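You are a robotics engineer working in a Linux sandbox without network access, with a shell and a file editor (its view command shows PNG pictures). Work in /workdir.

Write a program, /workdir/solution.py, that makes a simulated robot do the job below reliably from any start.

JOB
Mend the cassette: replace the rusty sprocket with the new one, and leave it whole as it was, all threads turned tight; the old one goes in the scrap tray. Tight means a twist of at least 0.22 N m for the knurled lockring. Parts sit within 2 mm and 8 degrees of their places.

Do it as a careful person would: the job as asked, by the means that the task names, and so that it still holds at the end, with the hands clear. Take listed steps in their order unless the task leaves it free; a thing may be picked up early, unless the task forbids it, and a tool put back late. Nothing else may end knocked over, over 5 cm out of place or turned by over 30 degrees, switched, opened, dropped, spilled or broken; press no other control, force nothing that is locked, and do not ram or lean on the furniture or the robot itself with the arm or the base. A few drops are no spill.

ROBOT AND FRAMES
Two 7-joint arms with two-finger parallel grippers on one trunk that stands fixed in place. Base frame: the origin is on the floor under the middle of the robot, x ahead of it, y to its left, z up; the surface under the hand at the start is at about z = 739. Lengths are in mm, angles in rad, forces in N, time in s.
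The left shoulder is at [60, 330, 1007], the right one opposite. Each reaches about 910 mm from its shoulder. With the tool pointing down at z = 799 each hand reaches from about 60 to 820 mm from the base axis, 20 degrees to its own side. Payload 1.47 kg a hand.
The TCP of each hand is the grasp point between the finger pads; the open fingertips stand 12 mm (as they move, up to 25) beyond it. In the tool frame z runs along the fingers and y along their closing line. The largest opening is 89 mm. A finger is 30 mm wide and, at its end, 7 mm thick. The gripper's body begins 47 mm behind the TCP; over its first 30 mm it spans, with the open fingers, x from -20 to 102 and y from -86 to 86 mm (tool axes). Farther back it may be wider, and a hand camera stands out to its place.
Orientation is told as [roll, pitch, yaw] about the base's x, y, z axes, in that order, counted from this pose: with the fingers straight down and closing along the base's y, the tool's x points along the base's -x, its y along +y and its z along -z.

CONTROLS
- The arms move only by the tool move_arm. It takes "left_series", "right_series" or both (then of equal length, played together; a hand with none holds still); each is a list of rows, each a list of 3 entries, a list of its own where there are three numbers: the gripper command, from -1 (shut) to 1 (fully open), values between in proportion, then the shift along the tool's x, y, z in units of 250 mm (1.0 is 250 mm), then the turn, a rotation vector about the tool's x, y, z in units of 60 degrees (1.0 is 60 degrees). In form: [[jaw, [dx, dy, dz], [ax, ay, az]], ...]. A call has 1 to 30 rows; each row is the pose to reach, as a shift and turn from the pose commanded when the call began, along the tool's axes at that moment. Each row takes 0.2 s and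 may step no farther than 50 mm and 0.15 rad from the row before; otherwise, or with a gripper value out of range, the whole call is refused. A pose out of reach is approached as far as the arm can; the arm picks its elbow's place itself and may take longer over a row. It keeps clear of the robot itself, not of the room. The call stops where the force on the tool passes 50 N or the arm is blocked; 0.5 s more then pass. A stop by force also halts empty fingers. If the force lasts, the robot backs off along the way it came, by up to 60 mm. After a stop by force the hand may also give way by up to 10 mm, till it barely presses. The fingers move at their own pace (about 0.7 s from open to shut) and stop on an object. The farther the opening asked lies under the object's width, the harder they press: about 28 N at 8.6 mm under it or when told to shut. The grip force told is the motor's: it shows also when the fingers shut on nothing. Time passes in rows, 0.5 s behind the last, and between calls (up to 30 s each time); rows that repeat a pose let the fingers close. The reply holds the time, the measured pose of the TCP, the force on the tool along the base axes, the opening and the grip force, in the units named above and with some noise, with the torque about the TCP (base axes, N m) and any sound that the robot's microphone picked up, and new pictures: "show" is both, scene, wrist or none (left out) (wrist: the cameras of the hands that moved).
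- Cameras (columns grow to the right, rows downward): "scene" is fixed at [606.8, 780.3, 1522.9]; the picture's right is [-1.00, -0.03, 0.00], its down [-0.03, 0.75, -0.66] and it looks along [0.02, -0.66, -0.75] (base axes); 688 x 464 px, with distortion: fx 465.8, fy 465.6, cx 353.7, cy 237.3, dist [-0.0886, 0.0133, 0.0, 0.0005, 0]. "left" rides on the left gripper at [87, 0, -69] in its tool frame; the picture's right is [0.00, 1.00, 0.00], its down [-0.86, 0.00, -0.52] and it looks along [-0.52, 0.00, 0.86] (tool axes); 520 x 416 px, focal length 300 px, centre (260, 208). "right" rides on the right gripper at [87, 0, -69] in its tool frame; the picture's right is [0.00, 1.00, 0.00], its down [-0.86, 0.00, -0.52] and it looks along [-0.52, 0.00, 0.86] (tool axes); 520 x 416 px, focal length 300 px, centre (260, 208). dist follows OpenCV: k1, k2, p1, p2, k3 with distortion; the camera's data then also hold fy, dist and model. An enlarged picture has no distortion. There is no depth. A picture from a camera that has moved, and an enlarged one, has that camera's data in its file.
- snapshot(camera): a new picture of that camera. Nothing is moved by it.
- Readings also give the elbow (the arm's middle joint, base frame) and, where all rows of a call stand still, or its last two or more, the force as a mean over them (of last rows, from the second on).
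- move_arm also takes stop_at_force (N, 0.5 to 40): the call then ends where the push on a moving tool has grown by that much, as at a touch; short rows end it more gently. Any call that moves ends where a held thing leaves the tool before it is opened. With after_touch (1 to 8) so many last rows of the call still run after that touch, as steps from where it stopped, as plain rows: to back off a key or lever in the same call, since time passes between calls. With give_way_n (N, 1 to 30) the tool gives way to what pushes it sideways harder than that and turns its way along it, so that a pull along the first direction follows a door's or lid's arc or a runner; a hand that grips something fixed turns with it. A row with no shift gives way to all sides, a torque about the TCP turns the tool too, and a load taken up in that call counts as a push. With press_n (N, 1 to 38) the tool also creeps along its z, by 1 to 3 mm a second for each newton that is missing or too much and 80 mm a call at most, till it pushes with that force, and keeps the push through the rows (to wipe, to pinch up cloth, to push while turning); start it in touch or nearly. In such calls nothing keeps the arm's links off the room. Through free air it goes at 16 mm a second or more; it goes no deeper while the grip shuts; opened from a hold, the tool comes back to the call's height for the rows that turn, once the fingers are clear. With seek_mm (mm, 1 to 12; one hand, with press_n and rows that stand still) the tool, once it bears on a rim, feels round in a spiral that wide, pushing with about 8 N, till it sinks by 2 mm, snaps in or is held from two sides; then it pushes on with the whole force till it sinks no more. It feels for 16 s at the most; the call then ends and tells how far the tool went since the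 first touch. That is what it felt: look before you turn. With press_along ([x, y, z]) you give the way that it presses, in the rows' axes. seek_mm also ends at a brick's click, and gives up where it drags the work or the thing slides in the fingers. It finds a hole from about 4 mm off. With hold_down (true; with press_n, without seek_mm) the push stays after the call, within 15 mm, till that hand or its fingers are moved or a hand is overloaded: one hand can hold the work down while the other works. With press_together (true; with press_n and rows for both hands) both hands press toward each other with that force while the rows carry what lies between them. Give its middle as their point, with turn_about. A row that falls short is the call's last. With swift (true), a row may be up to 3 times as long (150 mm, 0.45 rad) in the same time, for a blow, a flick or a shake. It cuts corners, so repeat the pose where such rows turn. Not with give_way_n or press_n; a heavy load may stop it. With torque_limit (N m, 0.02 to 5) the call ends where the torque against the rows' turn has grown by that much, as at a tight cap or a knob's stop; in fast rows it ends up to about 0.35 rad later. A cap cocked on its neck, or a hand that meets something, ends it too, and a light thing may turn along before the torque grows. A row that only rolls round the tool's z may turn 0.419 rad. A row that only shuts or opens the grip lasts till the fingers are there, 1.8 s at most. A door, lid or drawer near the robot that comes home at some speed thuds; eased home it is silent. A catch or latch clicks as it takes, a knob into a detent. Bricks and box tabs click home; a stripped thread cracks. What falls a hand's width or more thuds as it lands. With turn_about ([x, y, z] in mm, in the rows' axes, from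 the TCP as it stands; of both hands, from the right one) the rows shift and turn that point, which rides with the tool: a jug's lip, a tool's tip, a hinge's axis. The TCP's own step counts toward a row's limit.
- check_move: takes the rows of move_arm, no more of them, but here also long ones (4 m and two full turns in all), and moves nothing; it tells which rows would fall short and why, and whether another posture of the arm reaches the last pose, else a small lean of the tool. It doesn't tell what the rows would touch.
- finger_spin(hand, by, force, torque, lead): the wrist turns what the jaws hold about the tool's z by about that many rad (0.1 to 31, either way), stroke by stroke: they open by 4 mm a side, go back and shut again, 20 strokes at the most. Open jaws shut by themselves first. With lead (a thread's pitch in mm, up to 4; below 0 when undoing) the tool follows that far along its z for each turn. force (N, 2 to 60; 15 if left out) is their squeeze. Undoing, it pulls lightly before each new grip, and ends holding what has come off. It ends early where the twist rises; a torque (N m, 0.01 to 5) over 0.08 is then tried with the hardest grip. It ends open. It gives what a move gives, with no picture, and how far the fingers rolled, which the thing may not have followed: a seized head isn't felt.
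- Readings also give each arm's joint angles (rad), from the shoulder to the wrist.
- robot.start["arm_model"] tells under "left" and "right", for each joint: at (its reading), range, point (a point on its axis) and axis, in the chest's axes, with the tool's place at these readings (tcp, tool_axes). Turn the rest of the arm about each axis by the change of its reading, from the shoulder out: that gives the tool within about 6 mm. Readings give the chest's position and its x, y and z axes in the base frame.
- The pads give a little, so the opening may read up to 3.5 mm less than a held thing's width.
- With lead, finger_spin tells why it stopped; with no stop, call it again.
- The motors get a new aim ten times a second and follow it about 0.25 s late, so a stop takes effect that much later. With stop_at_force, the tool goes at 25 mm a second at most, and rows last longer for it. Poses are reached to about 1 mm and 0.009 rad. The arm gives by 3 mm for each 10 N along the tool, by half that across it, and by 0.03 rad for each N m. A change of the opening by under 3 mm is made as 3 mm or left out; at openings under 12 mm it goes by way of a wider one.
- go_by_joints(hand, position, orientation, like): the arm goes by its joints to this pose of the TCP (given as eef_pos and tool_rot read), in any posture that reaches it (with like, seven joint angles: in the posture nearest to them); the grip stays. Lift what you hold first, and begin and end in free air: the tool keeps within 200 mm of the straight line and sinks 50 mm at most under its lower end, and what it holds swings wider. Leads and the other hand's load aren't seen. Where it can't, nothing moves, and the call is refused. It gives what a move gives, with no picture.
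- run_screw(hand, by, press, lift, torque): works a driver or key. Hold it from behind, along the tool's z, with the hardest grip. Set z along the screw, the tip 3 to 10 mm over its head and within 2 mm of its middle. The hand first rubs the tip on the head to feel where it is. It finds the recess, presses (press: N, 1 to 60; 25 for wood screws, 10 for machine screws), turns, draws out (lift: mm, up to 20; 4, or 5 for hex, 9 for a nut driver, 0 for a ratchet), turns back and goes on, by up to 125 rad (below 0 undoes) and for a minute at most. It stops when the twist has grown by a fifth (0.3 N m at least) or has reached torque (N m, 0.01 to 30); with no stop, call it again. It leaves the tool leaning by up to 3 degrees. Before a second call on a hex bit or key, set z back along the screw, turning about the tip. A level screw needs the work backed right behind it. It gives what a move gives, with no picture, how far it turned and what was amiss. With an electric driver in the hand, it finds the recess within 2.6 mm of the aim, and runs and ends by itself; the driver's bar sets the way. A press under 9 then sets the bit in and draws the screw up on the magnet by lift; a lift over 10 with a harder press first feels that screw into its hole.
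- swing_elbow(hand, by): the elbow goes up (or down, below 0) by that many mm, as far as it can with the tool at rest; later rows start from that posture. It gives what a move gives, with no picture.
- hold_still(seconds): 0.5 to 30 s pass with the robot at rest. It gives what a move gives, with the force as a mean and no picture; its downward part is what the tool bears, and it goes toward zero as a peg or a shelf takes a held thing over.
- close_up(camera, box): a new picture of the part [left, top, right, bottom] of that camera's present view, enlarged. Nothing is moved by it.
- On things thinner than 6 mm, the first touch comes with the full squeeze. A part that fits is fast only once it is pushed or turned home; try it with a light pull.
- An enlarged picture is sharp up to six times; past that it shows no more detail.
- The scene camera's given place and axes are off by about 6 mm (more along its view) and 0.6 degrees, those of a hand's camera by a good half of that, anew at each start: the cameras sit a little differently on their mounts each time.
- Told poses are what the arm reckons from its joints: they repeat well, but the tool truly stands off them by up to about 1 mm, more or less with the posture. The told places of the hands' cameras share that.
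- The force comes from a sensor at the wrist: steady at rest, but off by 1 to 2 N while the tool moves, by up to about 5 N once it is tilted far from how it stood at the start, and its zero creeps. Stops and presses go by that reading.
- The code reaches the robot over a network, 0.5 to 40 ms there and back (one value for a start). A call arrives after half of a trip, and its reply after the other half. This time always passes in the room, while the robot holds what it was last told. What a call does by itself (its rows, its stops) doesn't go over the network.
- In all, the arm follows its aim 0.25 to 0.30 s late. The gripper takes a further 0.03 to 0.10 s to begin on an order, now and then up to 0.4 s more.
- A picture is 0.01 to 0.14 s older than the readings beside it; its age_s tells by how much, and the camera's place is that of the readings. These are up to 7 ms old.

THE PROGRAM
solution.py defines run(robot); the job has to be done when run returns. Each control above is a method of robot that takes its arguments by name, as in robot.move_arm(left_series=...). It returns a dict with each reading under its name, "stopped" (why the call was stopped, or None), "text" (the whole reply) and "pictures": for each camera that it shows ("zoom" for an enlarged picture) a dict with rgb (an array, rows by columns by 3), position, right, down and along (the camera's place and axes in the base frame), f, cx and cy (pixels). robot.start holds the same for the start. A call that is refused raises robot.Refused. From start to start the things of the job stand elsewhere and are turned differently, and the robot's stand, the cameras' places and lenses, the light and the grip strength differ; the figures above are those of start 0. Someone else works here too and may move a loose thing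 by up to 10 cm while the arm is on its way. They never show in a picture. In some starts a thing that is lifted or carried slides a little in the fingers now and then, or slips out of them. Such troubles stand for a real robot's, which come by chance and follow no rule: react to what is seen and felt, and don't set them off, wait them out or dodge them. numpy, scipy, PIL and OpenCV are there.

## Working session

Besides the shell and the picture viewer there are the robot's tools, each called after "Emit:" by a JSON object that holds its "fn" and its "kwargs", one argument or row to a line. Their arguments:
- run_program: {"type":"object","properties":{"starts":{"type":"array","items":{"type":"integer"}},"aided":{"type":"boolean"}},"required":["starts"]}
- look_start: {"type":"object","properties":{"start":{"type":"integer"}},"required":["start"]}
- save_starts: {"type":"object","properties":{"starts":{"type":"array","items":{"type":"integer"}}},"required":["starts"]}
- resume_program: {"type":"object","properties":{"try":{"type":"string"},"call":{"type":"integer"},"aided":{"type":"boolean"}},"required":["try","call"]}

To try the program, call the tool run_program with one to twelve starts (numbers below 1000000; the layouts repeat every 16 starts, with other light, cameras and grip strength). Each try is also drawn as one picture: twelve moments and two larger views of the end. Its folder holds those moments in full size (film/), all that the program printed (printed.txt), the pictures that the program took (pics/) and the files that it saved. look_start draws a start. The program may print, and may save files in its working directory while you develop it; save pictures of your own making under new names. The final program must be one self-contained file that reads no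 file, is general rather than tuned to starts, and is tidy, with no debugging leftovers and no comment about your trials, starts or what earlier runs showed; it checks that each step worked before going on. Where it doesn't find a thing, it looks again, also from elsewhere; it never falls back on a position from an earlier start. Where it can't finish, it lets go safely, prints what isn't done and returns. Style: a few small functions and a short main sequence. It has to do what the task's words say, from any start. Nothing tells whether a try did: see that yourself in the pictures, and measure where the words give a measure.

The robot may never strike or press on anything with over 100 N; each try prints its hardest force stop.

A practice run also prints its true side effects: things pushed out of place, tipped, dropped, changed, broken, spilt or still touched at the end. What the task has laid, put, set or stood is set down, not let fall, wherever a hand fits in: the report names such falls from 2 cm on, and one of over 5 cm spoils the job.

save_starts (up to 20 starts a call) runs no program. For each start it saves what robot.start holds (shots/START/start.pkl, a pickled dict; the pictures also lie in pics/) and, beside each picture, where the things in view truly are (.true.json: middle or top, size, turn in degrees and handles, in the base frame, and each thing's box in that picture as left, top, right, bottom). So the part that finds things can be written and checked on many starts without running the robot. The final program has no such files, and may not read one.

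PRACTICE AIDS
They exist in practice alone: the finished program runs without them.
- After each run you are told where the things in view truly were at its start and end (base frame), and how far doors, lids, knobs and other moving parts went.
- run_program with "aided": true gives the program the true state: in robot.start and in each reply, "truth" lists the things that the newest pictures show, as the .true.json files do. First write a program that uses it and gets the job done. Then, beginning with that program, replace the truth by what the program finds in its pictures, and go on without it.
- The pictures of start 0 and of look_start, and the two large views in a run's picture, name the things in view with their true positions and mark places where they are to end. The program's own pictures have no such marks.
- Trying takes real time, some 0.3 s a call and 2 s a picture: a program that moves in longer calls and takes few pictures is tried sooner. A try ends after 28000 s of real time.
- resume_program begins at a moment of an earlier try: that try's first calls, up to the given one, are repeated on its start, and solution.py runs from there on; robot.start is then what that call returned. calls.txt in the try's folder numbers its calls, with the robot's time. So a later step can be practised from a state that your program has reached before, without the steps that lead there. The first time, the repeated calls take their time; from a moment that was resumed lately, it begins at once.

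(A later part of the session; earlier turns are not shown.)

```bash
cd /workdir && ls && wc -l src/*.py && cat src/f_hand.py
```

```text
build.py
dev
dl
fuzz.py
lg
mkres
mont.py
pics
pm.py
runs
shots
solution.py
src
src_bak1
src_bak2
src_bak3
src_bak4
src_bak5
start0
tmp
   80 src/a_head.py
   73 src/b_shapes.py
  203 src/c_vision.py
  149 src/d_arm.py
  307 src/e_job.py
  457 src/f_hand.py
   43 src/x_survey.py
   24 src/z_dbg.py
 1336 total
# ---------------------------------------------------------------- handling

def check_grip(arm, part):
    if abs(arm.width - part.width * arm.scale) > 2.5:
        raise Trouble(f"the {part.name} is not squarely in the fingers")


def grip_pose(arm, part, yaw, reach, pitch=0.0, aside=0.0):
    """The tool's pose with the pads round the part's edge; a hand set aside grips with the pads' corners."""
    return (part.pose @ downward(-reach * arm.scale * UP, yaw - part.pose.yaw, pitch)
            @ level((aside, 0, -tip_length(part.width * arm.scale))))


def plan_grip(bench, part):
    """The squarest grip on a fallen part that is in reach, has room and is unlike those that failed."""
    arm, options = bench.arm, []
    lies_flat = part.teeth and part.pose.tilt < 10 * DEG and bench.off_axis(part.pose.p) > 30
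    hand = hand_points(part.width * arm.scale + 6)
    ways = [*product((0.15, 0.3, 0.5, 0.75, 1.0), [14]), *product([0], [] if lies_flat else (0, -11, 11))]
    for step, (pitch, aside) in product(range(16), ways):
        tool = grip_pose(arm, part, part.pose.yaw + step * GRIP_STEP, 0, pitch, aside)
        yaw = tool.yaw % (2 * np.pi)
        if YAW_RANGE[0] < yaw < YAW_RANGE[1] and reachable(tool) and reachable(tool @ level(-60 * UP)):
            likeness = np.reshape([np.diag(tool.R.T @ tried.R) for tried in part.tried], (-1, 3))
            cost = (0.05 * bench.crowding(tool.apply(hand) - part.reach * part.pose.R[:, 2])
                    + 1.5 * pitch + 0.01 * abs(aside) + 0.6 * tool.tilt + 0.05 * abs(yaw - bench.wrist_yaw(part))
                    + 0.4 * np.sum(np.maximum(likeness[:, 0], 0) ** 8 + likeness[:, 1] ** 4))
            options.append((-cost, tool))
    if not options:
        raise Trouble(f"the {part.name} is out of reach")
    log('plan', best(options)[0], best(options)[1].yaw / DEG, best(options)[1].tilt / DEG, (part.pose.inverse() @ best(options)[1]).tilt)  #dbg
    return best(options)[1]


def reach_for_fallen(bench, part):
    """Feels its way to a fallen part, until the fingertips are past its edge or on what it lies on."""
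    arm, grip, normal = bench.arm, plan_grip(bench, part), part.pose.R[:, 2]
    part.tried += (grip,)
    near = grip.moved((part.thickness + 4) * normal)
    far = near @ level(-45 * UP)
    bench.travel(within_reach(far.moved(max(bench.height(100) + 45 - far.p[2], 0) * UP)))
    if not all(arm.move(goal, step=5, stop_at_force=4) for goal in (far, near)):
        raise Trouble(f"something is in the way to the {part.name}")
    arm.settle(near)
    if not arm.move(arm.aim.moved(-(part.thickness + part.reach + 7) * normal), step=1, stop_at_force=3):
        arm.move(arm.aim.moved(-0.5 * normal), rest=1)
    return grip


def reach_for_placed(bench, part):
    arm, reach = bench.arm, 5 if part.place == "peg" else part.reach
    grip, clearance = grip_pose(arm, part, bench.wrist_yaw(part), reach), part.thickness + max(1.6 * reach, 0) + 3
    arm.settle(grip.moved(clearance * UP))
    if part.shape is spacer:
        arm.touch_down(clearance + 4)
        arm.lift(-0.5, rest=1)
    elif not arm.touch_down(clearance, step=2):
        arm.settle(grip, 0.7, 0.5)
    return grip


def grasp(bench, part):
    arm = bench.arm
    arm.opening = part.width * arm.scale + 6
    grip = reach_for_fallen(bench, part) if part.place == "astray" else reach_for_placed(bench, part)
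    log('depth', (arm.pose.p - grip.p) @ part.pose.R)  #dbg
    if (arm.pose.p - grip.p) @ part.pose.R[:, 2] > 3 + part.thickness / 4:
        raise Trouble(f"the fingers do not get round the {part.name}")
    arm.set_opening(0)
    check_grip(arm, part)
    bench.held = arm.pose.inverse() @ part.pose
    log('grasped', part.name, float(arm.width) / arm.scale, bench.held.p, arm.force)  #dbg


def measure_held(bench, part):
    """Measures how the part lies between the fingers now."""
    arm, shape = bench.arm, part.plates()
    check_grip(arm, part)
    guess = arm.pose @ bench.held
    view = arm.view(guess.p + part.thickness * UP, 0.5 * part.width + 6)
    for rises, tilts, span in (((0,), (0,), 5.6), (range(-3, 13, 3), np.linspace(-0.45, 0.45, 7), 11.2)):
        _, pose = best(view.search(shape, guess.moved(rise * UP, tilt * arm.pose.R[:, 1]), 18, part.turns(span))
                       for rise in rises for tilt in tilts)
        for _ in range(2):
            pose = view.refine(shape, pose, rise=3, tilt=0.1)
        new = arm.pose.inverse() @ pose  #dbg
        log('held', part.name, view.score(shape, pose), new.p, new.p - bench.held.p, Rotation.from_matrix(new.R @ bench.held.R.T).as_rotvec() / DEG)  #dbg
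        if view.score(shape, pose) > 0.4:
            bench.held = arm.pose.inverse() @ pose
            return
    raise Trouble(f"the {part.name} does not show clearly in the fingers")


def tool_for(bench, part, target):
    """The tool's pose that puts the held part at the target; a ring may lie there any way round."""
    tool = target @ bench.held.inverse()
    return tool if part.teeth else target @ level((0, 0, 0), WORK_YAW - tool.yaw) @ bench.held.inverse()


def release(bench, part, place):
    """Lets go, and draws back with the fingers still close together so that they catch on nothing."""
    arm = bench.arm
    pose = arm.pose @ bench.held
    part.pose, part.place, bench.held = level(pose.p, pose.yaw), place, None
    log('released', part.name, part.pose.p, part.pose.p[2] - bench.height(0))  #dbg
    arm.set_opening(arm.width + 9)
    arm.advance(-45, step=15, rest=1)
    arm.aim = arm.pose


def lever_off_peg(bench, unloaded):
    """Tips the held sprocket over its peg's shoulder; a straight pull would lift the light board with it."""
    arm, upright = bench.arm, bench.arm.aim
    arm.opening = float(arm.width) - 10     # the full squeeze, yet fingers that slip off cannot sweep the board along
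    for side, press in ((1, 6), (-1, 6), (1, 10), (-1, 10)):
        shoulder = level(bench.held.p + (0, 19 * side, 0))
        arm.move(arm.aim, rest=4, press_n=press)
        arm.move(arm.aim @ shoulder.moved(0, (11 * DEG * side, 0, 0)) @ shoulder.inverse(), swing=0.02, press_n=press)
        arm.lift(8 + press, step=3, rest=3)
        log('levered', arm.force[2] - unloaded, arm.pose.p - upright.p, arm.reply['left_grasp_force'])  #dbg
        arm.aim = arm.pose
        check_grip(arm, bench.new)
        if arm.force[2] > unloaded - 1.4:
            return arm.set_opening(0)
        arm.move(upright, step=2, swing=0.04)
    raise Trouble("the new sprocket is stuck on its peg")


def lift_off_ring(bench, ring):
    """Lifts a sprocket a little, and goes no higher while the ring on which it was parked clings to it."""
    arm, shape = bench.arm, ring.plates()
    arm.lift(14, step=4, rest=2)
    for _ in range(5):
        view = arm.view(ring.pose.p, 48)
        lying, hanging = (view.search(shape, ring.pose.moved(rise * UP), 4)[0] for rise in (0, 14))
        log('ring', ring.name, lying, hanging)  #dbg
        if lying > hanging:
            return
        arm.pause(5)


def regrip_lockring(bench, yaw, rise):
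    """Lets go of the lockring, turns the wrist to this yaw and grips again, this far above the seat."""
    arm, ring = bench.arm, bench.lockring
    arm.set_opening(ring.width * arm.scale + 8)
    arm.spin(yaw - arm.aim.yaw % (2 * np.pi))
    arm.aim = arm.pose
    ring.pose = bench.on_axis(LOCKRING_SEAT + np.clip(rise, 0, 3))
    arm.settle(grip_pose(arm, ring, yaw, ring.reach), 0.5, 0.8)
    arm.set_opening(0)
    check_grip(arm, ring)
    bench.held = arm.pose.inverse() @ ring.pose


def unscrew(bench):
    arm = bench.arm
    for count in range(10):
        regrip_lockring(bench, 10 * DEG, count * 0.85)
        arm.spin(STROKE, swing=0.3 if count else 0.15)
        seated = arm.pose.p[2]
        if arm.lift(9, step=1.5, stop_at_force=4) and arm.pose.p[2] > seated + 6:
            log('unscrewed', count)  #dbg
            return
    raise Trouble("the lockring does not come off")


def pick_up(bench, part):
    """Takes the part from wherever it is and lifts it free."""
    arm, unloaded = bench.arm, bench.arm.force[2]
    grasp(bench, part)
    if part.place == "peg":
        lever_off_peg(bench, unloaded)
    elif part.place == "parked" and part.support:
        lift_off_ring(bench, part.support)
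    elif part is bench.lockring and bench.off_axis(part.pose.p) < 2 and part.pose.tilt < 0.1 and not part.overturned:
        unscrew(bench)
    elif part.place != "parked" and not arm.advance(-20 if part.place == "hub" else -50, step=3, stop_at_force=10):
        raise Trouble(f"the {part.name} is stuck")
    part.place, part.tried = "astray", ()


def overhang(bench):
    """How far the fingertips reach below the held part."""
    return -bench.held.inverse().apply(hand_points(bench.arm.width))[:, 2].min()


def set_down(bench, part, spot, margin, place):
    """Lowers the held part level onto the spot without pressing it there; the last stretch goes by feel."""
    arm, margin = bench.arm, max(margin, overhang(bench) + 3)
    arm.settle(level(spot + margin * UP, (arm.pose @ bench.held).yaw) @ bench.held.inverse(), 1.0)
    arm.touch_down(margin - 1.2, step=1.5)
    check_grip(arm, part)
    release(bench, part, place)


def park(bench, part, spot):
    """Sets a ring on this spot of the mat, or a sprocket on its ring."""
    if part.support:
        bench.find(part.support)
        if part.support.place != "parked":
            raise Trouble(f"the {part.support.name} is not where it was parked")
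        aside = 4.5 if part.support is bench.lockring else 0        # in the middle, its bore would cling to that ring
        spot = part.support.pose.p + (0, aside, part.support.thickness * bench.arm.scale)
    bench.travel(downward(spot + 68 * UP, WORK_YAW))
    measure_held(bench, part)
    set_down(bench, part, spot, 6, "parked")


def turn_over(bench, part, spot):
    """Passes the part to the other hand, fingertips to fingertips, which sets it down other side up."""
    arm, helper = bench.arm, bench.helper
    bench.travel(downward(spot + 160 * UP, WORK_YAW))
    measure_held(bench, part)
    middle = bench.held @ level(part.thickness / 2 * arm.scale * UP)
    middle = middle @ level((0, 0, 0), middle.inverse().yaw - WORK_YAW)
    meeting = Pose(np.r_[COMMON_GROUND, bench.height(170)], turn((-90 * DEG, 0, 0)))
    beyond = tip_length(arm.width) - 6
    taking = meeting @ level(-beyond * UP, np.pi)
    arm.settle(meeting @ middle.inverse())
    helper.unfold(taking @ level(-120 * UP))
    helper.opening = arm.width + 14
    helper.settle(taking @ level(-25 * UP))
    if helper.advance(25, step=3, stop_at_force=5):
        helper.set_opening(0)
    log('handover', helper.width, arm.width, helper.force, arm.force)  #dbg
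    if abs(helper.width - arm.width) < 4:
        release(bench, part, "astray")
        part.pose, part.overturned = level(spot), False
        arm.move(downward((400, 400, bench.height(260)), WORK_YAW))
        helper.move(downward(spot + (beyond + 15) * UP, 0), step=25, rest=2)
        helper.touch_down(30)
    withdraw_helper(bench)
    if bench.held:
        raise Trouble(f"the other hand does not get hold of the {part.name}")


def withdraw_helper(bench):
    helper = bench.helper
    if np.linalg.norm(helper.aim.p - HELPER_REST.p) > 20:
        helper.set_opening(helper.width + 10)
        helper.advance(-130, step=20)
        helper.move(HELPER_REST)


def tray_below(bench):
    """Whether the tray's red floor shows where it should, on the camera's side of the held part."""
    view, floor = bench.arm.view(), bench.tray.p
    arc = floor + 37 * heading(bearing(floor - SHOULDER) + np.linspace(-0.8, 0.8, 7))
    log('tray', sample(view.image, view.project(arc)[None])[0] @ RED, bench.arm.pose.tilt / DEG)  #dbg
    return np.min(sample(view.image, view.project(arc)[None]) @ RED) > 0.3


def scrap(bench, part):
    """Sets the part down in the tray, with the hand leaning outward as far as the distance needs."""
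    arm = bench.arm
    for _ in range(3):
        floor = bench.tray.p
        tools = (downward(floor, bearing(SHOULDER - floor), lean) @ level(-bench.held.p)
                 for lean in np.arange(0, 60, 3) * DEG)
        tool = next((tool for tool in tools if reachable(tool.moved(90 * UP))), None)
        if not tool:
            raise Trouble("the scrap tray is out of reach")
        bench.travel(tool.moved(65 * UP))
        past_rim = tray_below(bench) and not arm.touch_down(48 - 30 * np.sin(tool.tilt), step=3)
        if past_rim and arm.touch_down(30) and tray_below(bench):
            check_grip(arm, part)
            return release(bench, part, "tray")
        arm.move(tool.moved(65 * UP))
        bench.find_tray()
    raise Trouble("the way into the scrap tray is not free")


def engaged_height(part):
    """How far down a part has to be for the hub to guide it."""
    return part.seat + 4.4 if part.shape is lockring else max(part.seat + 0.9, SPLINE_TOP - 3.5)


def fit_to_mount(bench, part):
    """Whether the held part gets that far down before the fingertips meet the sprocket below it."""
    below = max(plate.top for plate in bench.cassette() if plate.outer.max() > 22)
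    log('overhang', overhang(bench), engaged_height(part) - below)  #dbg
    return bench.held.tilt < 8 * DEG and overhang(bench) / bench.arm.scale < engaged_height(part) - below + 0.7


def slide_on(bench, part):
    """Lowers the held part over the hub, working it about where it catches; tells whether it went on."""
    arm, engaged = bench.arm, bench.height(engaged_height(part))
    arm.settle(tool_for(bench, part, bench.on_axis(NOSE_TOP + 2.5)), 0.4, 1.0)
    unloaded = arm.force
    arm.touch_down((NOSE_TOP - part.seat) * arm.scale + 7, force=4, step=1.2)
    for radius in (0.6, 1.0, 1.4, 1.8):
        log('gap', part.name, radius, (arm.pose @ bench.held).p - bench.on_axis(part.seat).p, wrap((arm.pose @ bench.held).yaw - bench.stand.yaw) / DEG, arm.force - unloaded)  #dbg
        if (arm.pose @ bench.held).p[2] < engaged - (0.6 if radius < 1 else 0):
            return True
        relief = (arm.force - unloaded) / STIFFNESS * (1, 1, 0) @ arm.aim.R
        swell = np.r_[radius * np.sin(np.linspace(0, 3, 16)) ** 0.5, 0, 0, 0]
        arm.follow([(relief + size * heading(0.9 * row), 2.2 * DEG * size * np.sin(1.4 * row) * UP)
                    for row, size in enumerate(swell)], press_n=5)
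    return (arm.pose @ bench.held).p[2] < engaged


def press_home(bench, part, opening):
    """Presses on a mounted part with the fingertips, and tells by how much it stands proud of its seat."""
    arm, top = bench.arm, part.seat + part.thickness
    arm.opening = opening * arm.scale
    arm.settle(downward(bench.on_axis(max(top, NOSE_TOP) + 3).p + tip_length(arm.opening) * UP, arm.aim.yaw), 0.7)
    for _ in range(3):
        proud = arm.feel_height(28, push=3) - bench.height(top)
        log('proud', part.name, proud)  #dbg
        if proud < 0.7:
            break
    arm.lift(25)
    return proud


def mount(bench, part):
    """Puts the held part on the hub; one that has slid in the fingers is parked for a new grip instead."""
    for _ in range(3):
        bench.sight_stand(tool_for(bench, part, bench.stand).yaw)
        measure_held(bench, part)
        if not fit_to_mount(bench, part):
            return next_leg(bench, part, "parked")(bench, part)
        if slide_on(bench, part):
            break
    else:
        raise Trouble(f"the {part.name} does not go onto the hub")
    check_grip(bench.arm, part)
    if part is bench.lockring:
        tighten(bench)
    release(bench, part, "astray")
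    if part.shape is not spacer and abs(press_home(bench, part, 40 if part.teeth else 26)) > 1.25:
        raise Trouble(f"the {part.name} is not home")
    part.place = "hub"


def tighten(bench):
    """Runs the held lockring down its thread, then twists it tight."""
    arm = bench.arm
    arm.lift(arm.pose.p[2] - 1.5 - arm.aim.p[2])
    arm.spin(10 * DEG - WORK_YAW, swing=0.15, torque_limit=0.15)
    for count in range(7):
        regrip_lockring(bench, 10 * DEG + STROKE, 2.5 - count * 0.85)
        arm.lift(-1)
        if not arm.spin(-STROKE, swing=0.2, torque_limit=0.12):
            break
    else:
        raise Trouble("the lockring does not take the thread")
    for yaw in (0, 8, 16):
        regrip_lockring(bench, 150 * DEG + wrap(arm.pose.yaw - 150 * DEG, GRIP_STEP) + yaw * DEG, 0)
        idle, twist = arm.torque[2], 0
        for _ in range(11):
            arm.move(arm.aim.moved(0, -(3 + 40 * max(0.25 - twist, 0)) * DEG * UP), swing=0.05, rest=2)
            twist = max(twist, arm.torque[2] - idle)
            if twist > 1.45 * TIGHT:
                break
        log('tight', count, _, twist, idle)  #dbg
        if twist > 1.2 * TIGHT:
            return
    raise Trouble("the lockring does not come tight")


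def let_go(bench, part):
    """Empties the hands safely after a mishap, and takes them clear."""
    arm = bench.arm
    arm.pause(1.5)
    withdraw_helper(bench)
    if bench.held:
        part.pose = bench.ground_under((arm.pose @ bench.held).p)
        if arm.holding and part.place == "astray" and arm.lift(20, step=3, stop_at_force=10):
            spot = bench.free_spot()
            bench.travel(downward(spot + 68 * UP, WORK_YAW))
            part.pose = level(spot)
            with suppress(Trouble):
                set_down(bench, part, spot, 35, "astray")
    bench.held = None
    arm.set_opening(arm.width + 9)
    if arm.pose.tilt > 10 * DEG:
        arm.advance(-45, step=10)
    arm.lift(max(bench.height(100) + 45 - arm.pose.p[2], 0), rest=2)
    arm.aim = arm.pose


def next_leg(bench, part, goal):
    """What to do with the part once it is in the hand; a fallen part is first put straight."""
    if goal == "tray":
        return scrap
    if part.overturned:
        return partial(turn_over, spot=bench.free_spot(COMMON_GROUND))
    if goal == "parked" or part.place == "astray":
        return partial(park, spot=None if part.support else bench.free_spot())
    return mount


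def bring(bench, part, goal):
    """Brings a part to its goal, starting over where it slips or will not go; tells whether it got there."""
    mishaps = 0
    for _ in range(16):
        save_state(bench, part, goal)  #dbg
        try:
            if mishaps:
                let_go(bench, part)
            if part.support and part.support.place == "astray" and not bring(bench, part.support, "parked"):
                break
            overturned, deliver = part.overturned, next_leg(bench, part, goal)
            bench.arm.opening = 89
            bench.find(part)
            if part.place != goal and part.overturned == overturned:
                pick_up(bench, part)
                deliver(bench, part)
            if part.place == goal:
                return True
        except (Trouble, bench.arm.robot.Refused) as trouble:
            print(f"Mishap with the {part.name}: {trouble}.")
            log('MISHAP', part.name, trouble)  #dbg
            mishaps += 5 if isinstance(trouble, Lost) else 1
            if mishaps > 14:
                break
            if mishaps > 2:
                part.place = "astray"
    let_go(bench, part)
    return False


def prepare(bench):
    """Finds all that the job needs, starting over where something does not add up."""
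    bench.helper.move(HELPER_REST)
    for _ in range(3):
        try:
            bench.survey()
            bench.find(bench.new)
            return bench.find_tray()
        except Trouble as trouble:
            print(f"Looking again: {trouble}.")
            bench.travel(bench.lookout(bench.stand.p))
    raise Trouble("the things for the job cannot be made out")


def mend(bench):
    """Strips the hub down to the rusty sprocket, scraps that, and builds the cassette up again."""
    steps = [(part, "parked") for part in reversed(bench.above)] + [(bench.rusty, "tray")]
    for part, goal in steps + [(part, "hub") for part in [bench.new] + bench.above]:
        if not bring(bench, part, goal) and (goal != "tray" or bench.off_axis(part.pose.p) < 60):
            raise Trouble(f"the {part.name} does not get to its place")


def run(robot):
    bench = Bench(robot)
    try:
        prepare(bench)
        mend(bench)
    except (Trouble, robot.Refused) as trouble:
        print(f"Stopped: {trouble}.")
    with suppress(Trouble, robot.Refused):
        bench.travel(bench.lookout(bench.stand.p - (100, 0, 0)))
    bench.arm.view()  #dbg
    missing = [part.name for part in bench.parts if part.place != ("tray" if part is bench.rusty else "hub")]
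    print(f"Not done; out of place: {', '.join(missing)}." if missing else "The cassette is mended and tight.")
```

```bash
cd /workdir && cat src/e_job.py
```

```text
# ---------------------------------------------------------------- the bench and what is on it

WORK_YAW = 90 * DEG             # the wrist turns freely to both sides from here
YAW_RANGE = (25 * DEG, 315 * DEG)
GRIP_STEP = 22.5 * DEG          # parts sit squarely between the pads at these steps from their x axis
STROKE = 14 * GRIP_STEP         # of the wrist on the lockring
TIGHT = 0.22                    # N m
LOOKOUTS = [(x, y) for x in (650, 400) for y in (-100, 100, 300, 500)]
COMMON_GROUND = (430, 0)        # in easy reach of both hands
HELPER_REST = downward((300, -400, 1100), 0)
RED = np.array([1.0, -1.0, 0.0])


@dataclass(eq=False)
class Part:
    name: str
    shape: object               # gives its plates for a height of its underside
    seat: float                 # the height of its underside on the hub
    width: float                # between the pads
    thickness: float
    reach: float                # of the fingertips below its underside, in a grip
    teeth: int = 0
    support: "Part" = None      # the ring on which a sprocket is parked, so that the pads get round its edge
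    pose: Pose = None           # of the middle of its underside, where it was last known to be
    place: str = "hub"          # or "peg", "parked", "astray", "tray"
    overturned: bool = False
    tried: tuple = ()           # the tool's poses in grips that failed

    def plates(self):
        return self.shape(overturned=self.overturned)

    def faces(self):
        return [self.shape(overturned=side) for side in (False, True)[:1 if self.shape is spacer else 2]]

    def turns(self, span=14.0):
        return np.arange(-span, span + 0.1, 2.8) * DEG if self.teeth else (0.0,)


def sprocket_part(name, teeth, tooth=SOUND_TOOTH, **more):
    return Part(f"{name} sprocket", partial(sprocket, teeth, tooth=tooth), FIRST_SEAT + (14 - teeth) * PITCH,
                2.9 + 4.02 * teeth, SPROCKET, 2.1, teeth, **more)


def spacer_part(name, row):
    return Part(f"{name} spacer", spacer, FIRST_SEAT + SPROCKET + row * PITCH, 40.6, SPACER, -0.2)


class Bench:
    """Knows where things are, and looks for them."""

    def __init__(self, robot):
        self.arm, self.helper = Arm(robot, "left"), Arm(robot, "right")
        self.lockring = Part("lockring", lockring, LOCKRING_SEAT, 39.9, LOCKRING, -4.8)
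        lower, upper = spacer_part("lower", 0), spacer_part("upper", 1)
        self.rusty = sprocket_part("rusty", 14, WORN_TOOTH)
        self.new = sprocket_part("new", 14, support=lower, place="peg")
        self.above = [lower, sprocket_part("13 tooth", 13, support=upper),
                      upper, sprocket_part("12 tooth", 12, support=self.lockring), self.lockring]
        self.parts = [self.rusty, self.new] + self.above
        self.stand, self.tray = level((600, 150, 739)), None
        self.held = None        # the pose of the carried part in the tool's frame

    def height(self, nominal):
        return self.stand.p[2] + nominal * self.arm.scale

    def on_axis(self, nominal):
        return self.stand.moved(nominal * self.arm.scale * UP)

    def off_axis(self, position):
        return np.linalg.norm((position - self.stand.p)[:2])

    def ground_under(self, position):
        return self.on_axis(SPLINE_TOP) if self.off_axis(position) < 30 else level((*position[:2], self.height(9)))

    def cassette(self):
        return bare_stand() + [plate for part in self.parts if part.place == "hub" for plate in part.shape(part.seat)]

    def travel(self, goal):
        """Takes the tool to the goal over the top of everything."""
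        arm, clear = self.arm, self.height(100) + 45
        yaws = np.array([arm.aim.yaw, goal.yaw]) % (2 * np.pi)
        if np.linalg.norm((goal.p - arm.aim.p)[:2]) > 40 or np.ptp(yaws) > 1:
            if arm.aim.p[2] < clear - 5:
                arm.lift(clear - arm.aim.p[2])
            above = within_reach(goal.moved(max(clear - goal.p[2], 0) * UP))
            if np.ptp(yaws) > 2.7:
                arm.move(within_reach(downward((arm.aim.p + above.p) / 2, yaws.mean())))
            if not arm.move(above):
                arm.unfold(above)
        arm.move(goal, rest=2)
        if np.linalg.norm(arm.aim.p - arm.pose.p) > 2.5:
            arm.aim = arm.pose

    def lookout(self, spot):
        tool = downward((0, 0, 0), WORK_YAW, 24 * DEG)
        return within_reach(tool.moved((*spot[:2], self.height(0) + 340) - tool.apply(HAND_CAMERA.p)))

    def lookouts(self, near):
        """Pictures of the table from above, the nearest to this place first."""
        for spot in [near] + sorted(LOOKOUTS, key=lambda spot: np.linalg.norm((spot - near[:2]) * (2, 1))):
            self.travel(self.lookout(spot))
            yield self.arm.view()

    def free_spot(self, wish=None):
        wish = self.stand.p - 115 * heading(bearing(self.stand.p)) if wish is None else np.r_[wish, self.height(0)]
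        return find_free_spot(next(self.lookouts(wish)), wish, self.stand.p)

    def find_tray(self):
        for view in self.lookouts((self.tray or self.stand).p):
            tray = find_rectangle(view, self.height(0) + 28, RED)
            if tray:
                self.tray = level((*tray.p[:2], self.height(0) + 4))
                return
        raise Trouble("the scrap tray is nowhere to be seen")

    def find_stand(self):
        """Finds the cassette by its largest sprocket, and then which way round it stands."""
        shape, largest = self.cassette(), sprocket(24, FIRST_SEAT - 4 * PITCH)
        for view in self.lookouts(self.stand.p):
            score, pose = best(view.search(largest, level((*view.camera.p[:2], self.height(rise))), 170,
                                           np.arange(0, 15, 3) * DEG) for rise in range(-30, 21, 10))
            if score < 0.25:
                continue
            view = self.arm.view(pose.p + 60 * UP, 85)
            _, pose = best(view.search(largest, view.nearer(pose, share / 100), 8) for share in range(-4, 5))
            pose = view.refine(largest, pose, rise=20)
            turned = [pose @ level((0, 0, 0), tooth * 15 * DEG) for tooth in range(24)]
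            score, pose = best((view.score(shape, pose), pose) for pose in turned)
            log('find_stand', _, np.sort([view.score(shape, p) for p in turned])[-3:], pose.p, pose.yaw / DEG)  #dbg
            if score > 0.3:
                self.stand = level((*pose.p[:2], self.height(0)), pose.yaw)
                return
        raise Trouble("the stand is nowhere to be seen")

    def sight_stand(self, yaw, rises=(0,)):
        """Hovers over the hub and measures where it stands now; gives the picture and the fitted pose."""
        shape = self.cassette()
        for _ in range(3):
            self.travel(within_reach(downward(self.on_axis(NOSE_TOP).p + 65 * UP, yaw)))
            view = self.arm.view(self.on_axis(70).p, 58)
            _, pose = best(view.search(shape, self.stand.moved(rise * UP), 25, (-0.04, 0, 0.04)) for rise in rises)
            pose = view.refine(shape, pose, rise=0.05 + np.ptp(rises))
            log('stand', _, view.score(shape, pose), pose.p, pose.yaw / DEG)  #dbg
            if view.score(shape, pose) > 0.3:
                self.stand = level((*pose.p[:2], self.height(0)), pose.yaw)
                return view, pose
            self.find_stand()
        raise Trouble("the cassette does not show clearly")

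    def calibrate(self, shots):
        """Finds how the camera sits on the hand from pictures taken while the wrist turned over the hub."""
        def posed(x):
            return self.stand.moved((x[0], x[1], 0), x[2] * DEG * UP), Pose(x[3:6], turn(x[6:] * DEG))

        def misfits(x):
            stand, mount = posed(x)
            return np.concatenate([soften(misfit(stand, view.told @ mount, self.arm.scale)) for view, misfit in shots]
                                  + [100 * HAND_CAMERA.R[2:] @ x[6:]])
        x = least_squares(misfits, np.zeros(9)).x
        log('calibrated', x, np.abs(misfits(x)).mean(), self.arm.scale * 100)  #dbg
        if np.abs(misfits(x)).mean() > 1:
            raise Trouble("the pictures of the cassette do not agree")
        self.stand, self.arm.mount = posed(x)

    def survey(self):
        """Finds the things, and measures the table's height, the parts' scale and the camera's mount."""
        arm, shots = self.arm, []
        arm.scale, arm.opening = 1.0, 89
        arm.unfold(downward((550, 200, 1020), WORK_YAW))
        self.find_stand()
        self.travel(downward(self.free_spot() + 45 * UP, WORK_YAW))
        table = self.stand.p[2] = arm.feel_height(65)
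        for yaw in (10, 130, 250, 90):
            view, seen = self.sight_stand(yaw * DEG, range(-20, 13, 4))
            shots.append((view, view.match(self.cassette(), seen, 0.5)))
        arm.scale = (view.camera.p[2] - table) / (view.camera.p[2] - seen.p[2])
        self.calibrate(shots)
        arm.set_opening(45 * arm.scale)
        arm.settle(downward(self.on_axis(NOSE_TOP).p + 33 * UP, WORK_YAW))
        scale = (arm.feel_height(22) - table) / SPLINE_TOP
        arm.lift(15)
        if abs(scale - arm.scale) > 0.05:
            raise Trouble("the cassette is not as high as it looks")
        arm.scale, arm.opening = scale, 89
        self.calibrate(shots)

    def crowding(self, points):
        """How near these points come to the cassette, its base, the table, what stands behind and the parked parts."""
        x, y, z = self.stand.inverse().apply(points).T / self.arm.scale
        radius, behind = np.hypot(x, y), (points - self.stand.p) @ heading(bearing(self.stand.p))
        solids = [[114 - radius - z, 3 * (z - 60), NOSE_TOP - z], [70 - abs(x), 60 - abs(y), BASE_TOP - z],
                  [-z], [0.1 * (behind - 160)]]
        solids += [[30 - np.hypot(*(points - part.pose.p).T[:2]), 10 - z]
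                   for part in self.parts if part.place == "parked"]
        return sum(max(np.min(depths, 0).max() + 4, 0) ** 2 for depths in solids)

    def wrist_yaw(self, part):
        """Keeps the wrist near its middle, and the camera away from the stand beside a fallen part."""
        if part.place != "astray":
            twist = wrap(part.pose.yaw - self.stand.yaw) * bool(part.teeth)
            yaw = max(WORK_YAW + twist / 2.5, 35 * DEG + max(twist, 0))
            return yaw + wrap(part.pose.yaw - yaw, GRIP_STEP)
        beside = 12 < self.off_axis(part.pose.p) < 170
        return np.clip(bearing(self.stand.p - part.pose.p) % (2 * np.pi), *YAW_RANGE) if beside else WORK_YAW

    def sight(self, part):
        """Hovers over where a loose part is thought to be and measures its pose; tells whether it is there."""
        for _ in range(3):
            before, yaw = part.pose.p, self.wrist_yaw(part)
            high = part.place == "astray" or self.off_axis(before) < 150
            z = max(before[2] + 68, self.height(100) + 45 if high else 0)
            self.travel(within_reach(downward((*before[:2], z), yaw) @ level((-30 if self.held else 0, 0, 0))))
            view = self.arm.view(before, 48)
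            if not (part.place != "astray" and self.recognise(view, part, False) or self.recognise(view, part, True)):
                return False
            if np.linalg.norm(part.pose.p - before) < 12 and abs(self.wrist_yaw(part) - yaw) < 1:
                break
        return True

    def can_rest(self, view, part, pose):
        """Whether the part would lie on the cassette, or on something low where the camera can see it."""
        off_axis, z = self.off_axis(pose.p), pose.p[2]
        if off_axis < 45 and z > self.height(part.seat - max(off_axis - 9, 3)):
            return True
        in_line = view.nearer(pose, (self.height(70) - z) / (view.camera.p[2] - z))
        lowest = z - part.width / 2 * np.sin(pose.tilt)
        return self.off_axis(in_line.p) > 30 and self.height(-5) < lowest < self.height(23)

    def credible(self, view, part, pose):
        """Whether the part can lie there, has its own colour and is not another one of its kind."""
        face, around = (np.median(view.colours(pose, radius, z=part.thickness), 0)
                        for radius in (21 if part.teeth else 19.2, part.width / 2 + 8))
        if part.teeth:
            coloured = (face @ RED > 0.33) == (part is self.rusty)
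        else:       # the empty pegs look like rings, but have the colour of their board
            coloured = self.off_axis(pose.p) < 130 or np.std(face - around) > 0.05 or np.mean(around - face) > 0.4
        taken = any(other is not part and bool(other.teeth) == bool(part.teeth) and other.place in ("parked", "peg")
                    and other.pose and np.linalg.norm((other.pose.p - pose.p)[:2]) < 10 for other in self.parts)
        return coloured and not taken and self.can_rest(view, part, pose)

    def recognise(self, view, part, thorough):
        """Looks for a part round its supposed pose, and notes how it lies; tells whether it is there."""
        doubt = 0 if part.teeth else 0.25       # a level ring looks much like one that leans the other way
        fits = [best((score * (1 - doubt * pose.tilt) * self.credible(view, part, pose), pose)
                     for score, pose in view.locate(shape, part.pose, part.turns(), thorough))
                for shape in part.faces()]
        overturned = part.shape is lockring and fits[1][0] > 0.85 * fits[0][0]
        score, pose = fits[1] if overturned else best(fits)
        log('sight', part.name, score, pose.p, pose.p - part.pose.p, pose.yaw / DEG, pose.tilt / DEG, np.median(view.colours(pose, 21, z=part.thickness), 0) @ RED, thorough, np.array([fit[0] for fit in fits]))  #dbg
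        faint = part.teeth and self.off_axis(pose.p) < 2        # against the sprockets below it
        if score < (0.37 if faint else 0.47 if thorough else 0.58):
            return False
        if part.teeth:
            marked = turn_to_mark(view, pose, part.teeth)
            pose, overturned = marked or turn_to_grooves(view, pose, part.faces()[1][0], part.teeth), not marked
        part.pose, part.overturned = pose if pose.tilt > 3 * DEG else level(pose.p, pose.yaw), overturned
        return True

    def resting_places(self, view):
        """The ways in which a part may lie, each as a pose and how far it may be shifted from it."""
        places = [(level((view.camera.p[0] + x, view.camera.p[1] + y, self.height(z))), 95)
                  for x in (-90, 90) for y in (-90, 90) for z in (2, 16)]
        on_hub, on_teeth, against_base = (1, 0, 94, 0, 18), (16, 25, 85, 0.75, 10), (4, 80, 9, 0.45, 70)
        for count, radius, z, lean, shift in (on_hub, on_teeth, against_base):
            pose = level(np.array([radius, 0, z]) * self.arm.scale).moved(0, (0, lean, 0))
            places += [(self.stand @ level((0, 0, 0), 2 * np.pi * side / count) @ pose, shift) for side in range(count)]
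        return places

    def likely_poses(self, view, part):
        places = self.resting_places(view)[:8 if part.place == "peg" else None]
        for _ in range(12):
            score, part.pose, shape = best((*view.search(shape, pose, shift, part.turns()[::2]), shape)
                                           for pose, shift in places for shape in part.faces())
            log('scan', score, part.pose.p, part.pose.tilt / DEG)  #dbg
            if score < (0.3 if part.teeth else 0.36):
                return
            view.ignore(shape, part.pose)
            if self.credible(view, part, part.pose):
                yield part.pose

    def scan(self, part):
        return any(self.sight(part) for view in self.lookouts((part.pose or self.stand).p)
                   for _ in islice(self.likely_poses(view, part), 3))

    def whereabouts(self, part, last):
        position, flat = part.pose.p, part.pose.tilt < 5 * DEG
        if part is self.rusty and np.linalg.norm((position - self.tray.p) * (1, 1, 2)) < 60:
            return "tray"
        if part is self.new and flat and self.off_axis(position) > 130 and position[2] > self.height(11):
            return "peg"
        if part.place == "parked" and flat and not part.overturned and np.linalg.norm(position - last.p) < 8:
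            return "parked"
        return "astray"

    def find(self, part):
        """Looks for a part where it was last, then all over the table."""
        last = part.pose
        if part.place == "hub":
            self.sight_stand(WORK_YAW)
            part.pose = self.on_axis(part.seat)
        elif last and self.sight(part) or self.scan(part):
            part.place = self.whereabouts(part, last)
        else:
            part.pose, part.place = last, "astray"
            raise Lost(f"the {part.name} is nowhere to be seen")
```

```bash
cd /workdir && cat src/a_head.py src/b_shapes.py src/d_arm.py
```

```text
"""Mend the cassette: swap the rusty sprocket for the new one and tighten the lockring again.

The left arm does the job. Its hand camera finds each part by fitting the part's edges to a
picture; heights are checked by touch. Lengths are in mm, angles in rad, forces in N.
"""
from contextlib import suppress
from dataclasses import dataclass
from functools import partial
from itertools import islice, product

import cv2
import numpy as np
from scipy.optimize import least_squares
from scipy.spatial.transform import Rotation

DEG = np.pi / 180
UP = np.array([0.0, 0.0, 1.0])
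FINGERS_DOWN = np.diag([-1.0, 1.0, -1.0])


class Trouble(Exception):
    """A step did not work."""


class Lost(Trouble):
    """A part was not found anywhere on the table."""


# ---------------------------------------------------------------- geometry

def turn(vector):
    return Rotation.from_rotvec(vector).as_matrix()


def wrap(angle, period=2 * np.pi):
    return (angle + period / 2) % period - period / 2


def heading(angle):
    return np.stack([np.cos(angle), np.sin(angle), np.zeros_like(angle)], -1)


def bearing(vector):
    return np.arctan2(vector[1], vector[0])


@dataclass
class Pose:
    p: np.ndarray
    R: np.ndarray

    def __matmul__(self, other):
        return Pose(self.p + self.R @ other.p, self.R @ other.R)

    def inverse(self):
        return Pose(-self.R.T @ self.p, self.R.T)

    def apply(self, points):
        return self.p + points @ self.R.T

    def moved(self, shift, rotation=(0, 0, 0)):
        return Pose(self.p + shift, turn(rotation) @ self.R)

    @property
    def yaw(self):
        return np.arctan2(-self.R[0, 1], self.R[1, 1])

    @property
    def tilt(self):
        return np.arccos(min(1.0, abs(self.R[2, 2])))


def level(position, yaw=0.0):
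    return Pose(np.array(position, float), turn(yaw * UP))


def downward(position, yaw, pitch=0.0):
    return Pose(np.array(position, float), turn(yaw * UP) @ turn([0, pitch, 0]) @ FINGERS_DOWN)


# ---------------------------------------------------------------- shapes
# Nominal sizes; the common scale of the parts is measured at each start.

ANGLES = np.arange(0, 360, 0.25) * DEG
MARK_ANGLE = 12.5 * DEG         # of the yellow mark, from the tooth gap that is a sprocket's x axis
SPROCKET, SPACER, LOCKRING = 1.7, 3.22, 10.0        # thicknesses
PITCH = SPROCKET + SPACER
BASE_TOP, FIRST_SEAT, LOCKRING_SEAT, SPLINE_TOP, NOSE_TOP = 17.8, 81.66, 90.3, 93.2, 96.0       # over the table
SOUND_TOOTH = ([0, 0.1, 0.15, 0.25, 0.385, 0.5, 0.615, 0.75, 0.85, 0.9],           # shares of a tooth's period
               [-3.75, -3.45, -3.05, -1.45, 1.5, 2.0, 1.5, -1.45, -3.05, -3.45])   # heights over the chain line
WORN_TOOTH = ([0.07, 0.17, 0.27, 0.37, 0.44, 0.45, 0.49, 0.57, 0.65, 0.77, 0.87, 0.97],
              [-3.9, -3.7, -3.25, -2.45, -1.2, 1.6, 2.0, 1.7, 0.15, -1.75, -2.95, -3.65])


class Plate:
    """A flat body between two heights, with its outer and inner radius at each of ANGLES."""

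    def __init__(self, outer, inner, bottom, thickness, spacing=0.8):
        self.outer, self.inner = outer + 0 * ANGLES, inner + 0 * ANGLES
        self.bottom, self.top = bottom, bottom + thickness
        rims = [self.trace(radius, spacing) for radius in (self.outer, self.inner) if radius.any()]
        self.points, self.tangents = (np.vstack(column) for column in zip(*rims))

    @staticmethod
    def trace(radius, spacing):
        points = heading(ANGLES) * radius[:, None]
        steps = (np.roll(points, -1, 0) - np.roll(points, 1, 0)) / 2
        lengths = np.linalg.norm(steps, axis=1)
        picked = np.unique(np.cumsum(lengths) // spacing, return_index=True)[1]
        return points[picked], (steps / lengths[:, None])[picked]

    def hides(self, points, eye):
        hidden = np.zeros(len(points), bool)
        for z in np.linspace(self.bottom, self.top, 4):
            cut = points + (eye - points) * (z - points[:, 2:]) / (eye[2] - points[:, 2:])
            radius = np.hypot(cut[:, 0], cut[:, 1])
            index = np.round(np.arctan2(cut[:, 1], cut[:, 0]) / ANGLES[1]).astype(int)
            hidden |= (z > points[:, 2] + 0.1) & (radius < self.outer[index]) & (radius >= self.inner[index])
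        return hidden


def sprocket(teeth, bottom=0.0, overturned=False, tooth=SOUND_TOOTH):
    angles = -ANGLES if overturned else ANGLES
    outer = 6.35 / np.sin(np.pi / teeth) + np.interp(angles * teeth / (2 * np.pi), *tooth, period=1)
    groove = (abs(wrap(angles - 27.5 * DEG, 40 * DEG)) < 10 * DEG) & (abs(wrap(angles - MARK_ANGLE)) > 15 * DEG)
    return [Plate(outer, np.where(groove, 17.55, 16.6) * (bottom == 0), bottom, SPROCKET)]


def spacer(bottom=0.0, overturned=False):
    return [Plate(20.82, 17.6 * (bottom == 0), bottom + 0.35, SPACER - 0.7)]


def lockring(bottom=0.0, overturned=False):
    if overturned:
        return [Plate(20.25, 17.3, bottom + 0.2, 6.8), Plate(14.5, 11.9, bottom + 0.2, 9.6)]
    return [Plate(14.5, 11.9, bottom + 0.4, 3.4), Plate(20.25, 11.9, bottom + 3.8, 6.0)]


def bare_stand():
    base = 1 / np.maximum(np.abs(np.cos(ANGLES)) / 69.6, np.abs(np.sin(ANGLES)) / 59.6)
    plates = [Plate(base, 0, 0, BASE_TOP, 1.5), Plate(16.1, 14.9, FIRST_SEAT, NOSE_TOP - FIRST_SEAT)]
    for row, teeth in enumerate((16, 18, 21, 24), 1):
        plates += sprocket(teeth, FIRST_SEAT - row * PITCH)
    return plates + spacer(FIRST_SEAT - SPACER)


def visible_edges(shape, eye):
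    points = np.vstack([plate.points + z * UP for plate in shape for z in (plate.bottom, plate.top)])
    tangents = np.vstack([plate.tangents for plate in shape for _ in range(2)])
    seen = ~np.any([plate.hides(points, eye) for plate in shape], axis=0)
    return points[seen], tangents[seen]


# ---------------------------------------------------------------- arm

SHOULDER = np.array([60.0, 330, 1007])
OPEN_POSTURE = [0, 0.4, 0, 1.3, 0, 1.3, -1.3]       # joint angles with room to all sides
STIFFNESS = np.array([2.7, 2.7, 1.4])               # N/mm, with the fingers down
PICTURE_CENTRE = np.array([260, 208])
HAND_CAMERA = Pose(np.array([87.0, 0, -69]), np.array([[0, -0.856, -0.517], [1, 0, 0], [0, -0.517, 0.856]]))


def tip_length(opening):
    """How far the fingertips stand beyond the TCP; they swing forward as they shut."""
    return np.sqrt(55 ** 2 - (opening / 2 - 9) ** 2) - 30.04


def hand_points(opening):
    """Points on the fingers, the gripper's body and the camera, in the tool's frame."""
    fingers = [(x, side * (opening / 2 + y), z) for x in np.linspace(-15, 15, 9) for side in (-1, 1) for y in (0, 9)
               for z in np.linspace(tip_length(opening), -47, 30)]
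    body = [(x, y, z) for x in (-20, 20) for y in range(-72, 73, 12) for z in (-47, -62, -77)]
    return np.array(fingers + body + [(x, y, -47) for x in range(30, 103, 12) for y in (-24, 0, 24)])


def reachable(tool):
    x, y, z = tool.apply(-247 * UP) - SHOULDER
    return np.hypot(np.hypot(x, y) - 76 * abs(tool.R[2, 2]), z) < 645


def within_reach(tool):
    while not reachable(tool):
        tool = tool.moved(-2 * heading(bearing(tool.p - SHOULDER)))
    return tool


class Arm:
    """One arm with its camera, moved in the base frame."""

    def __init__(self, robot, side):
        self.robot, self.side = robot, side
        self.pause(0.5)
        self.aim, self.opening = self.pose, 89
        self.mount, self.scale = level((0, 0, 0)), 1.0

    def read(self, reply):
        position, rpy, self.width, self.force, self.torque = (
            np.array(reply[f"{self.side}_{name}"], float)
            for name in ("eef_pos", "tool_rot", "width", "wrist_force", "torque"))
        self.pose = Pose(position, Rotation.from_euler("xyz", rpy).as_matrix() @ FINGERS_DOWN)
        self.reply = reply  #dbg

    def pause(self, seconds):
        self.read(self.robot.hold_still(seconds=seconds))

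    def follow(self, steps, **options):
        """Runs through shifts and turns in the tool's axes; tells whether it got to the end."""
        rows = [[self.opening / 44.5 - 1, list(shift / 250), list(rotation / (60 * DEG))] for shift, rotation in steps]
        reply = self.robot.move_arm(**{f"{self.side}_series": rows}, **options)
        self.read(reply)
        note(self, options)  #dbg
        arrived = not reply["stopped"] and "out of reach" not in reply["text"]
        self.aim = self.aim @ Pose(steps[-1][0], turn(steps[-1][1]))
        if "press_n" in options:
            self.aim.p[2] = self.pose.p[2] - self.force[2] / STIFFNESS[2]
        if not arrived:
            self.aim = self.pose
        if "left the tool" in str(reply["stopped"]):
            raise Trouble("the part slipped out of the fingers")
        if "passed its limit" in str(reply["stopped"]):
            raise Trouble("the hand struck something")
        return arrived

    def move(self, goal, step=45, swing=0.14, rest=0, **options):
        """Moves the tool straight to the goal; tells whether it got there without a stop."""
        while True:
            way = self.aim.inverse() @ goal
            rotation = Rotation.from_matrix(way.R).as_rotvec()
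            count = int(max(np.linalg.norm(way.p) / step, np.linalg.norm(rotation) / swing)) + 1
            shares = np.minimum(np.arange(1, count + rest + 1) / count, 1)[:30]
            arrived = self.follow([(way.p * share, rotation * share) for share in shares], **options)
            if shares[-1] == 1 or not arrived:
                return arrived

    def unfold(self, goal):
        """Goes to the goal in a posture far from the ends of the joints, where the arm can."""
        rpy = Rotation.from_matrix(goal.R @ FINGERS_DOWN).as_euler("xyz")
        try:
            self.read(self.robot.go_by_joints(hand=self.side, position=list(goal.p), orientation=list(rpy),
                                              like=OPEN_POSTURE))
            note(self, 'by joints')  #dbg
            self.aim = self.pose
        except self.robot.Refused as refusal:
            print("No change of posture:", refusal)

    @property
    def holding(self):
        return self.opening == 0 and self.width > 1.5

    def lift(self, height, **options):
        return self.move(self.aim.moved(height * UP), **options)

    def advance(self, distance, **options):
        return self.move(self.aim @ level(distance * UP), **options)

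    def spin(self, angle, swing=0.4, **options):
        """Rolls the wrist, anticlockwise as seen from above."""
        shares = np.linspace(0, 0.5, int(abs(angle) / 2 / swing) + 2)[1:]
        return all(self.follow([(0 * UP, -angle * share * UP) for share in shares], **options) for _ in range(2))

    def set_opening(self, opening):
        self.opening = min(float(opening), 89)
        self.move(self.aim)

    def settle(self, goal, across=0.5, along=1.5):
        """Goes to the goal and corrects what the readings show to be left."""
        self.move(goal, step=25, rest=2)
        for gain in (0.9, 0.6, 0.8, 0.5, 0.7, 0.4):
            shift, rotation = goal.p - self.pose.p, Rotation.from_matrix(goal.R @ self.pose.R.T).as_rotvec()
            there = np.all(np.abs(shift) <= (across, across, along)) and np.abs(rotation).max() < 0.6 * DEG
            if there or np.linalg.norm(self.force) > 12:
                break
            self.move(self.aim.moved(gain * np.clip(shift, -4, 4), gain * rotation), rest=1)
        if np.linalg.norm(goal.p - self.pose.p) > 3:
            raise Trouble("the hand does not get to where it has to be")

    def touch_down(self, depth, force=3, step=1.0):
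        """Sinks until the tool meets something; tells whether it did."""
        return not self.lift(-depth, step=step, stop_at_force=force)

    def feel_height(self, depth, push=1.2):
        """The height at which the fingertips bear on something."""
        if not self.touch_down(depth):
            raise Trouble("the fingers met nothing where a surface should be")
        self.lift(-push, rest=2)
        log('   felt', self.pose.p[2] - tip_length(self.width), self.force)  #dbg
        return self.pose.p[2] - tip_length(self.width)

    def view(self, target=None, size=0):
        """A picture, enlarged to this half size round the target where one is given."""
        if target is None:
            picture = self.robot.snapshot(camera=self.side)["pictures"][self.side]
        else:
            x, y, z = (self.pose @ HAND_CAMERA @ self.mount).inverse().apply(target)
            half = np.clip(size * 300 / z / 208, 1 / 6, 1) * PICTURE_CENTRE
            middle = np.clip(PICTURE_CENTRE + 300 / z * np.array([x, y]), half, 2 * PICTURE_CENTRE - half)
            box = [int(round(value)) for value in (*(middle - half), *(middle + half))]
            picture = self.robot.close_up(camera=self.side, box=box)["pictures"]["zoom"]
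        keep(self, picture)  #dbg
        return View(picture, self.mount, self.scale)
```

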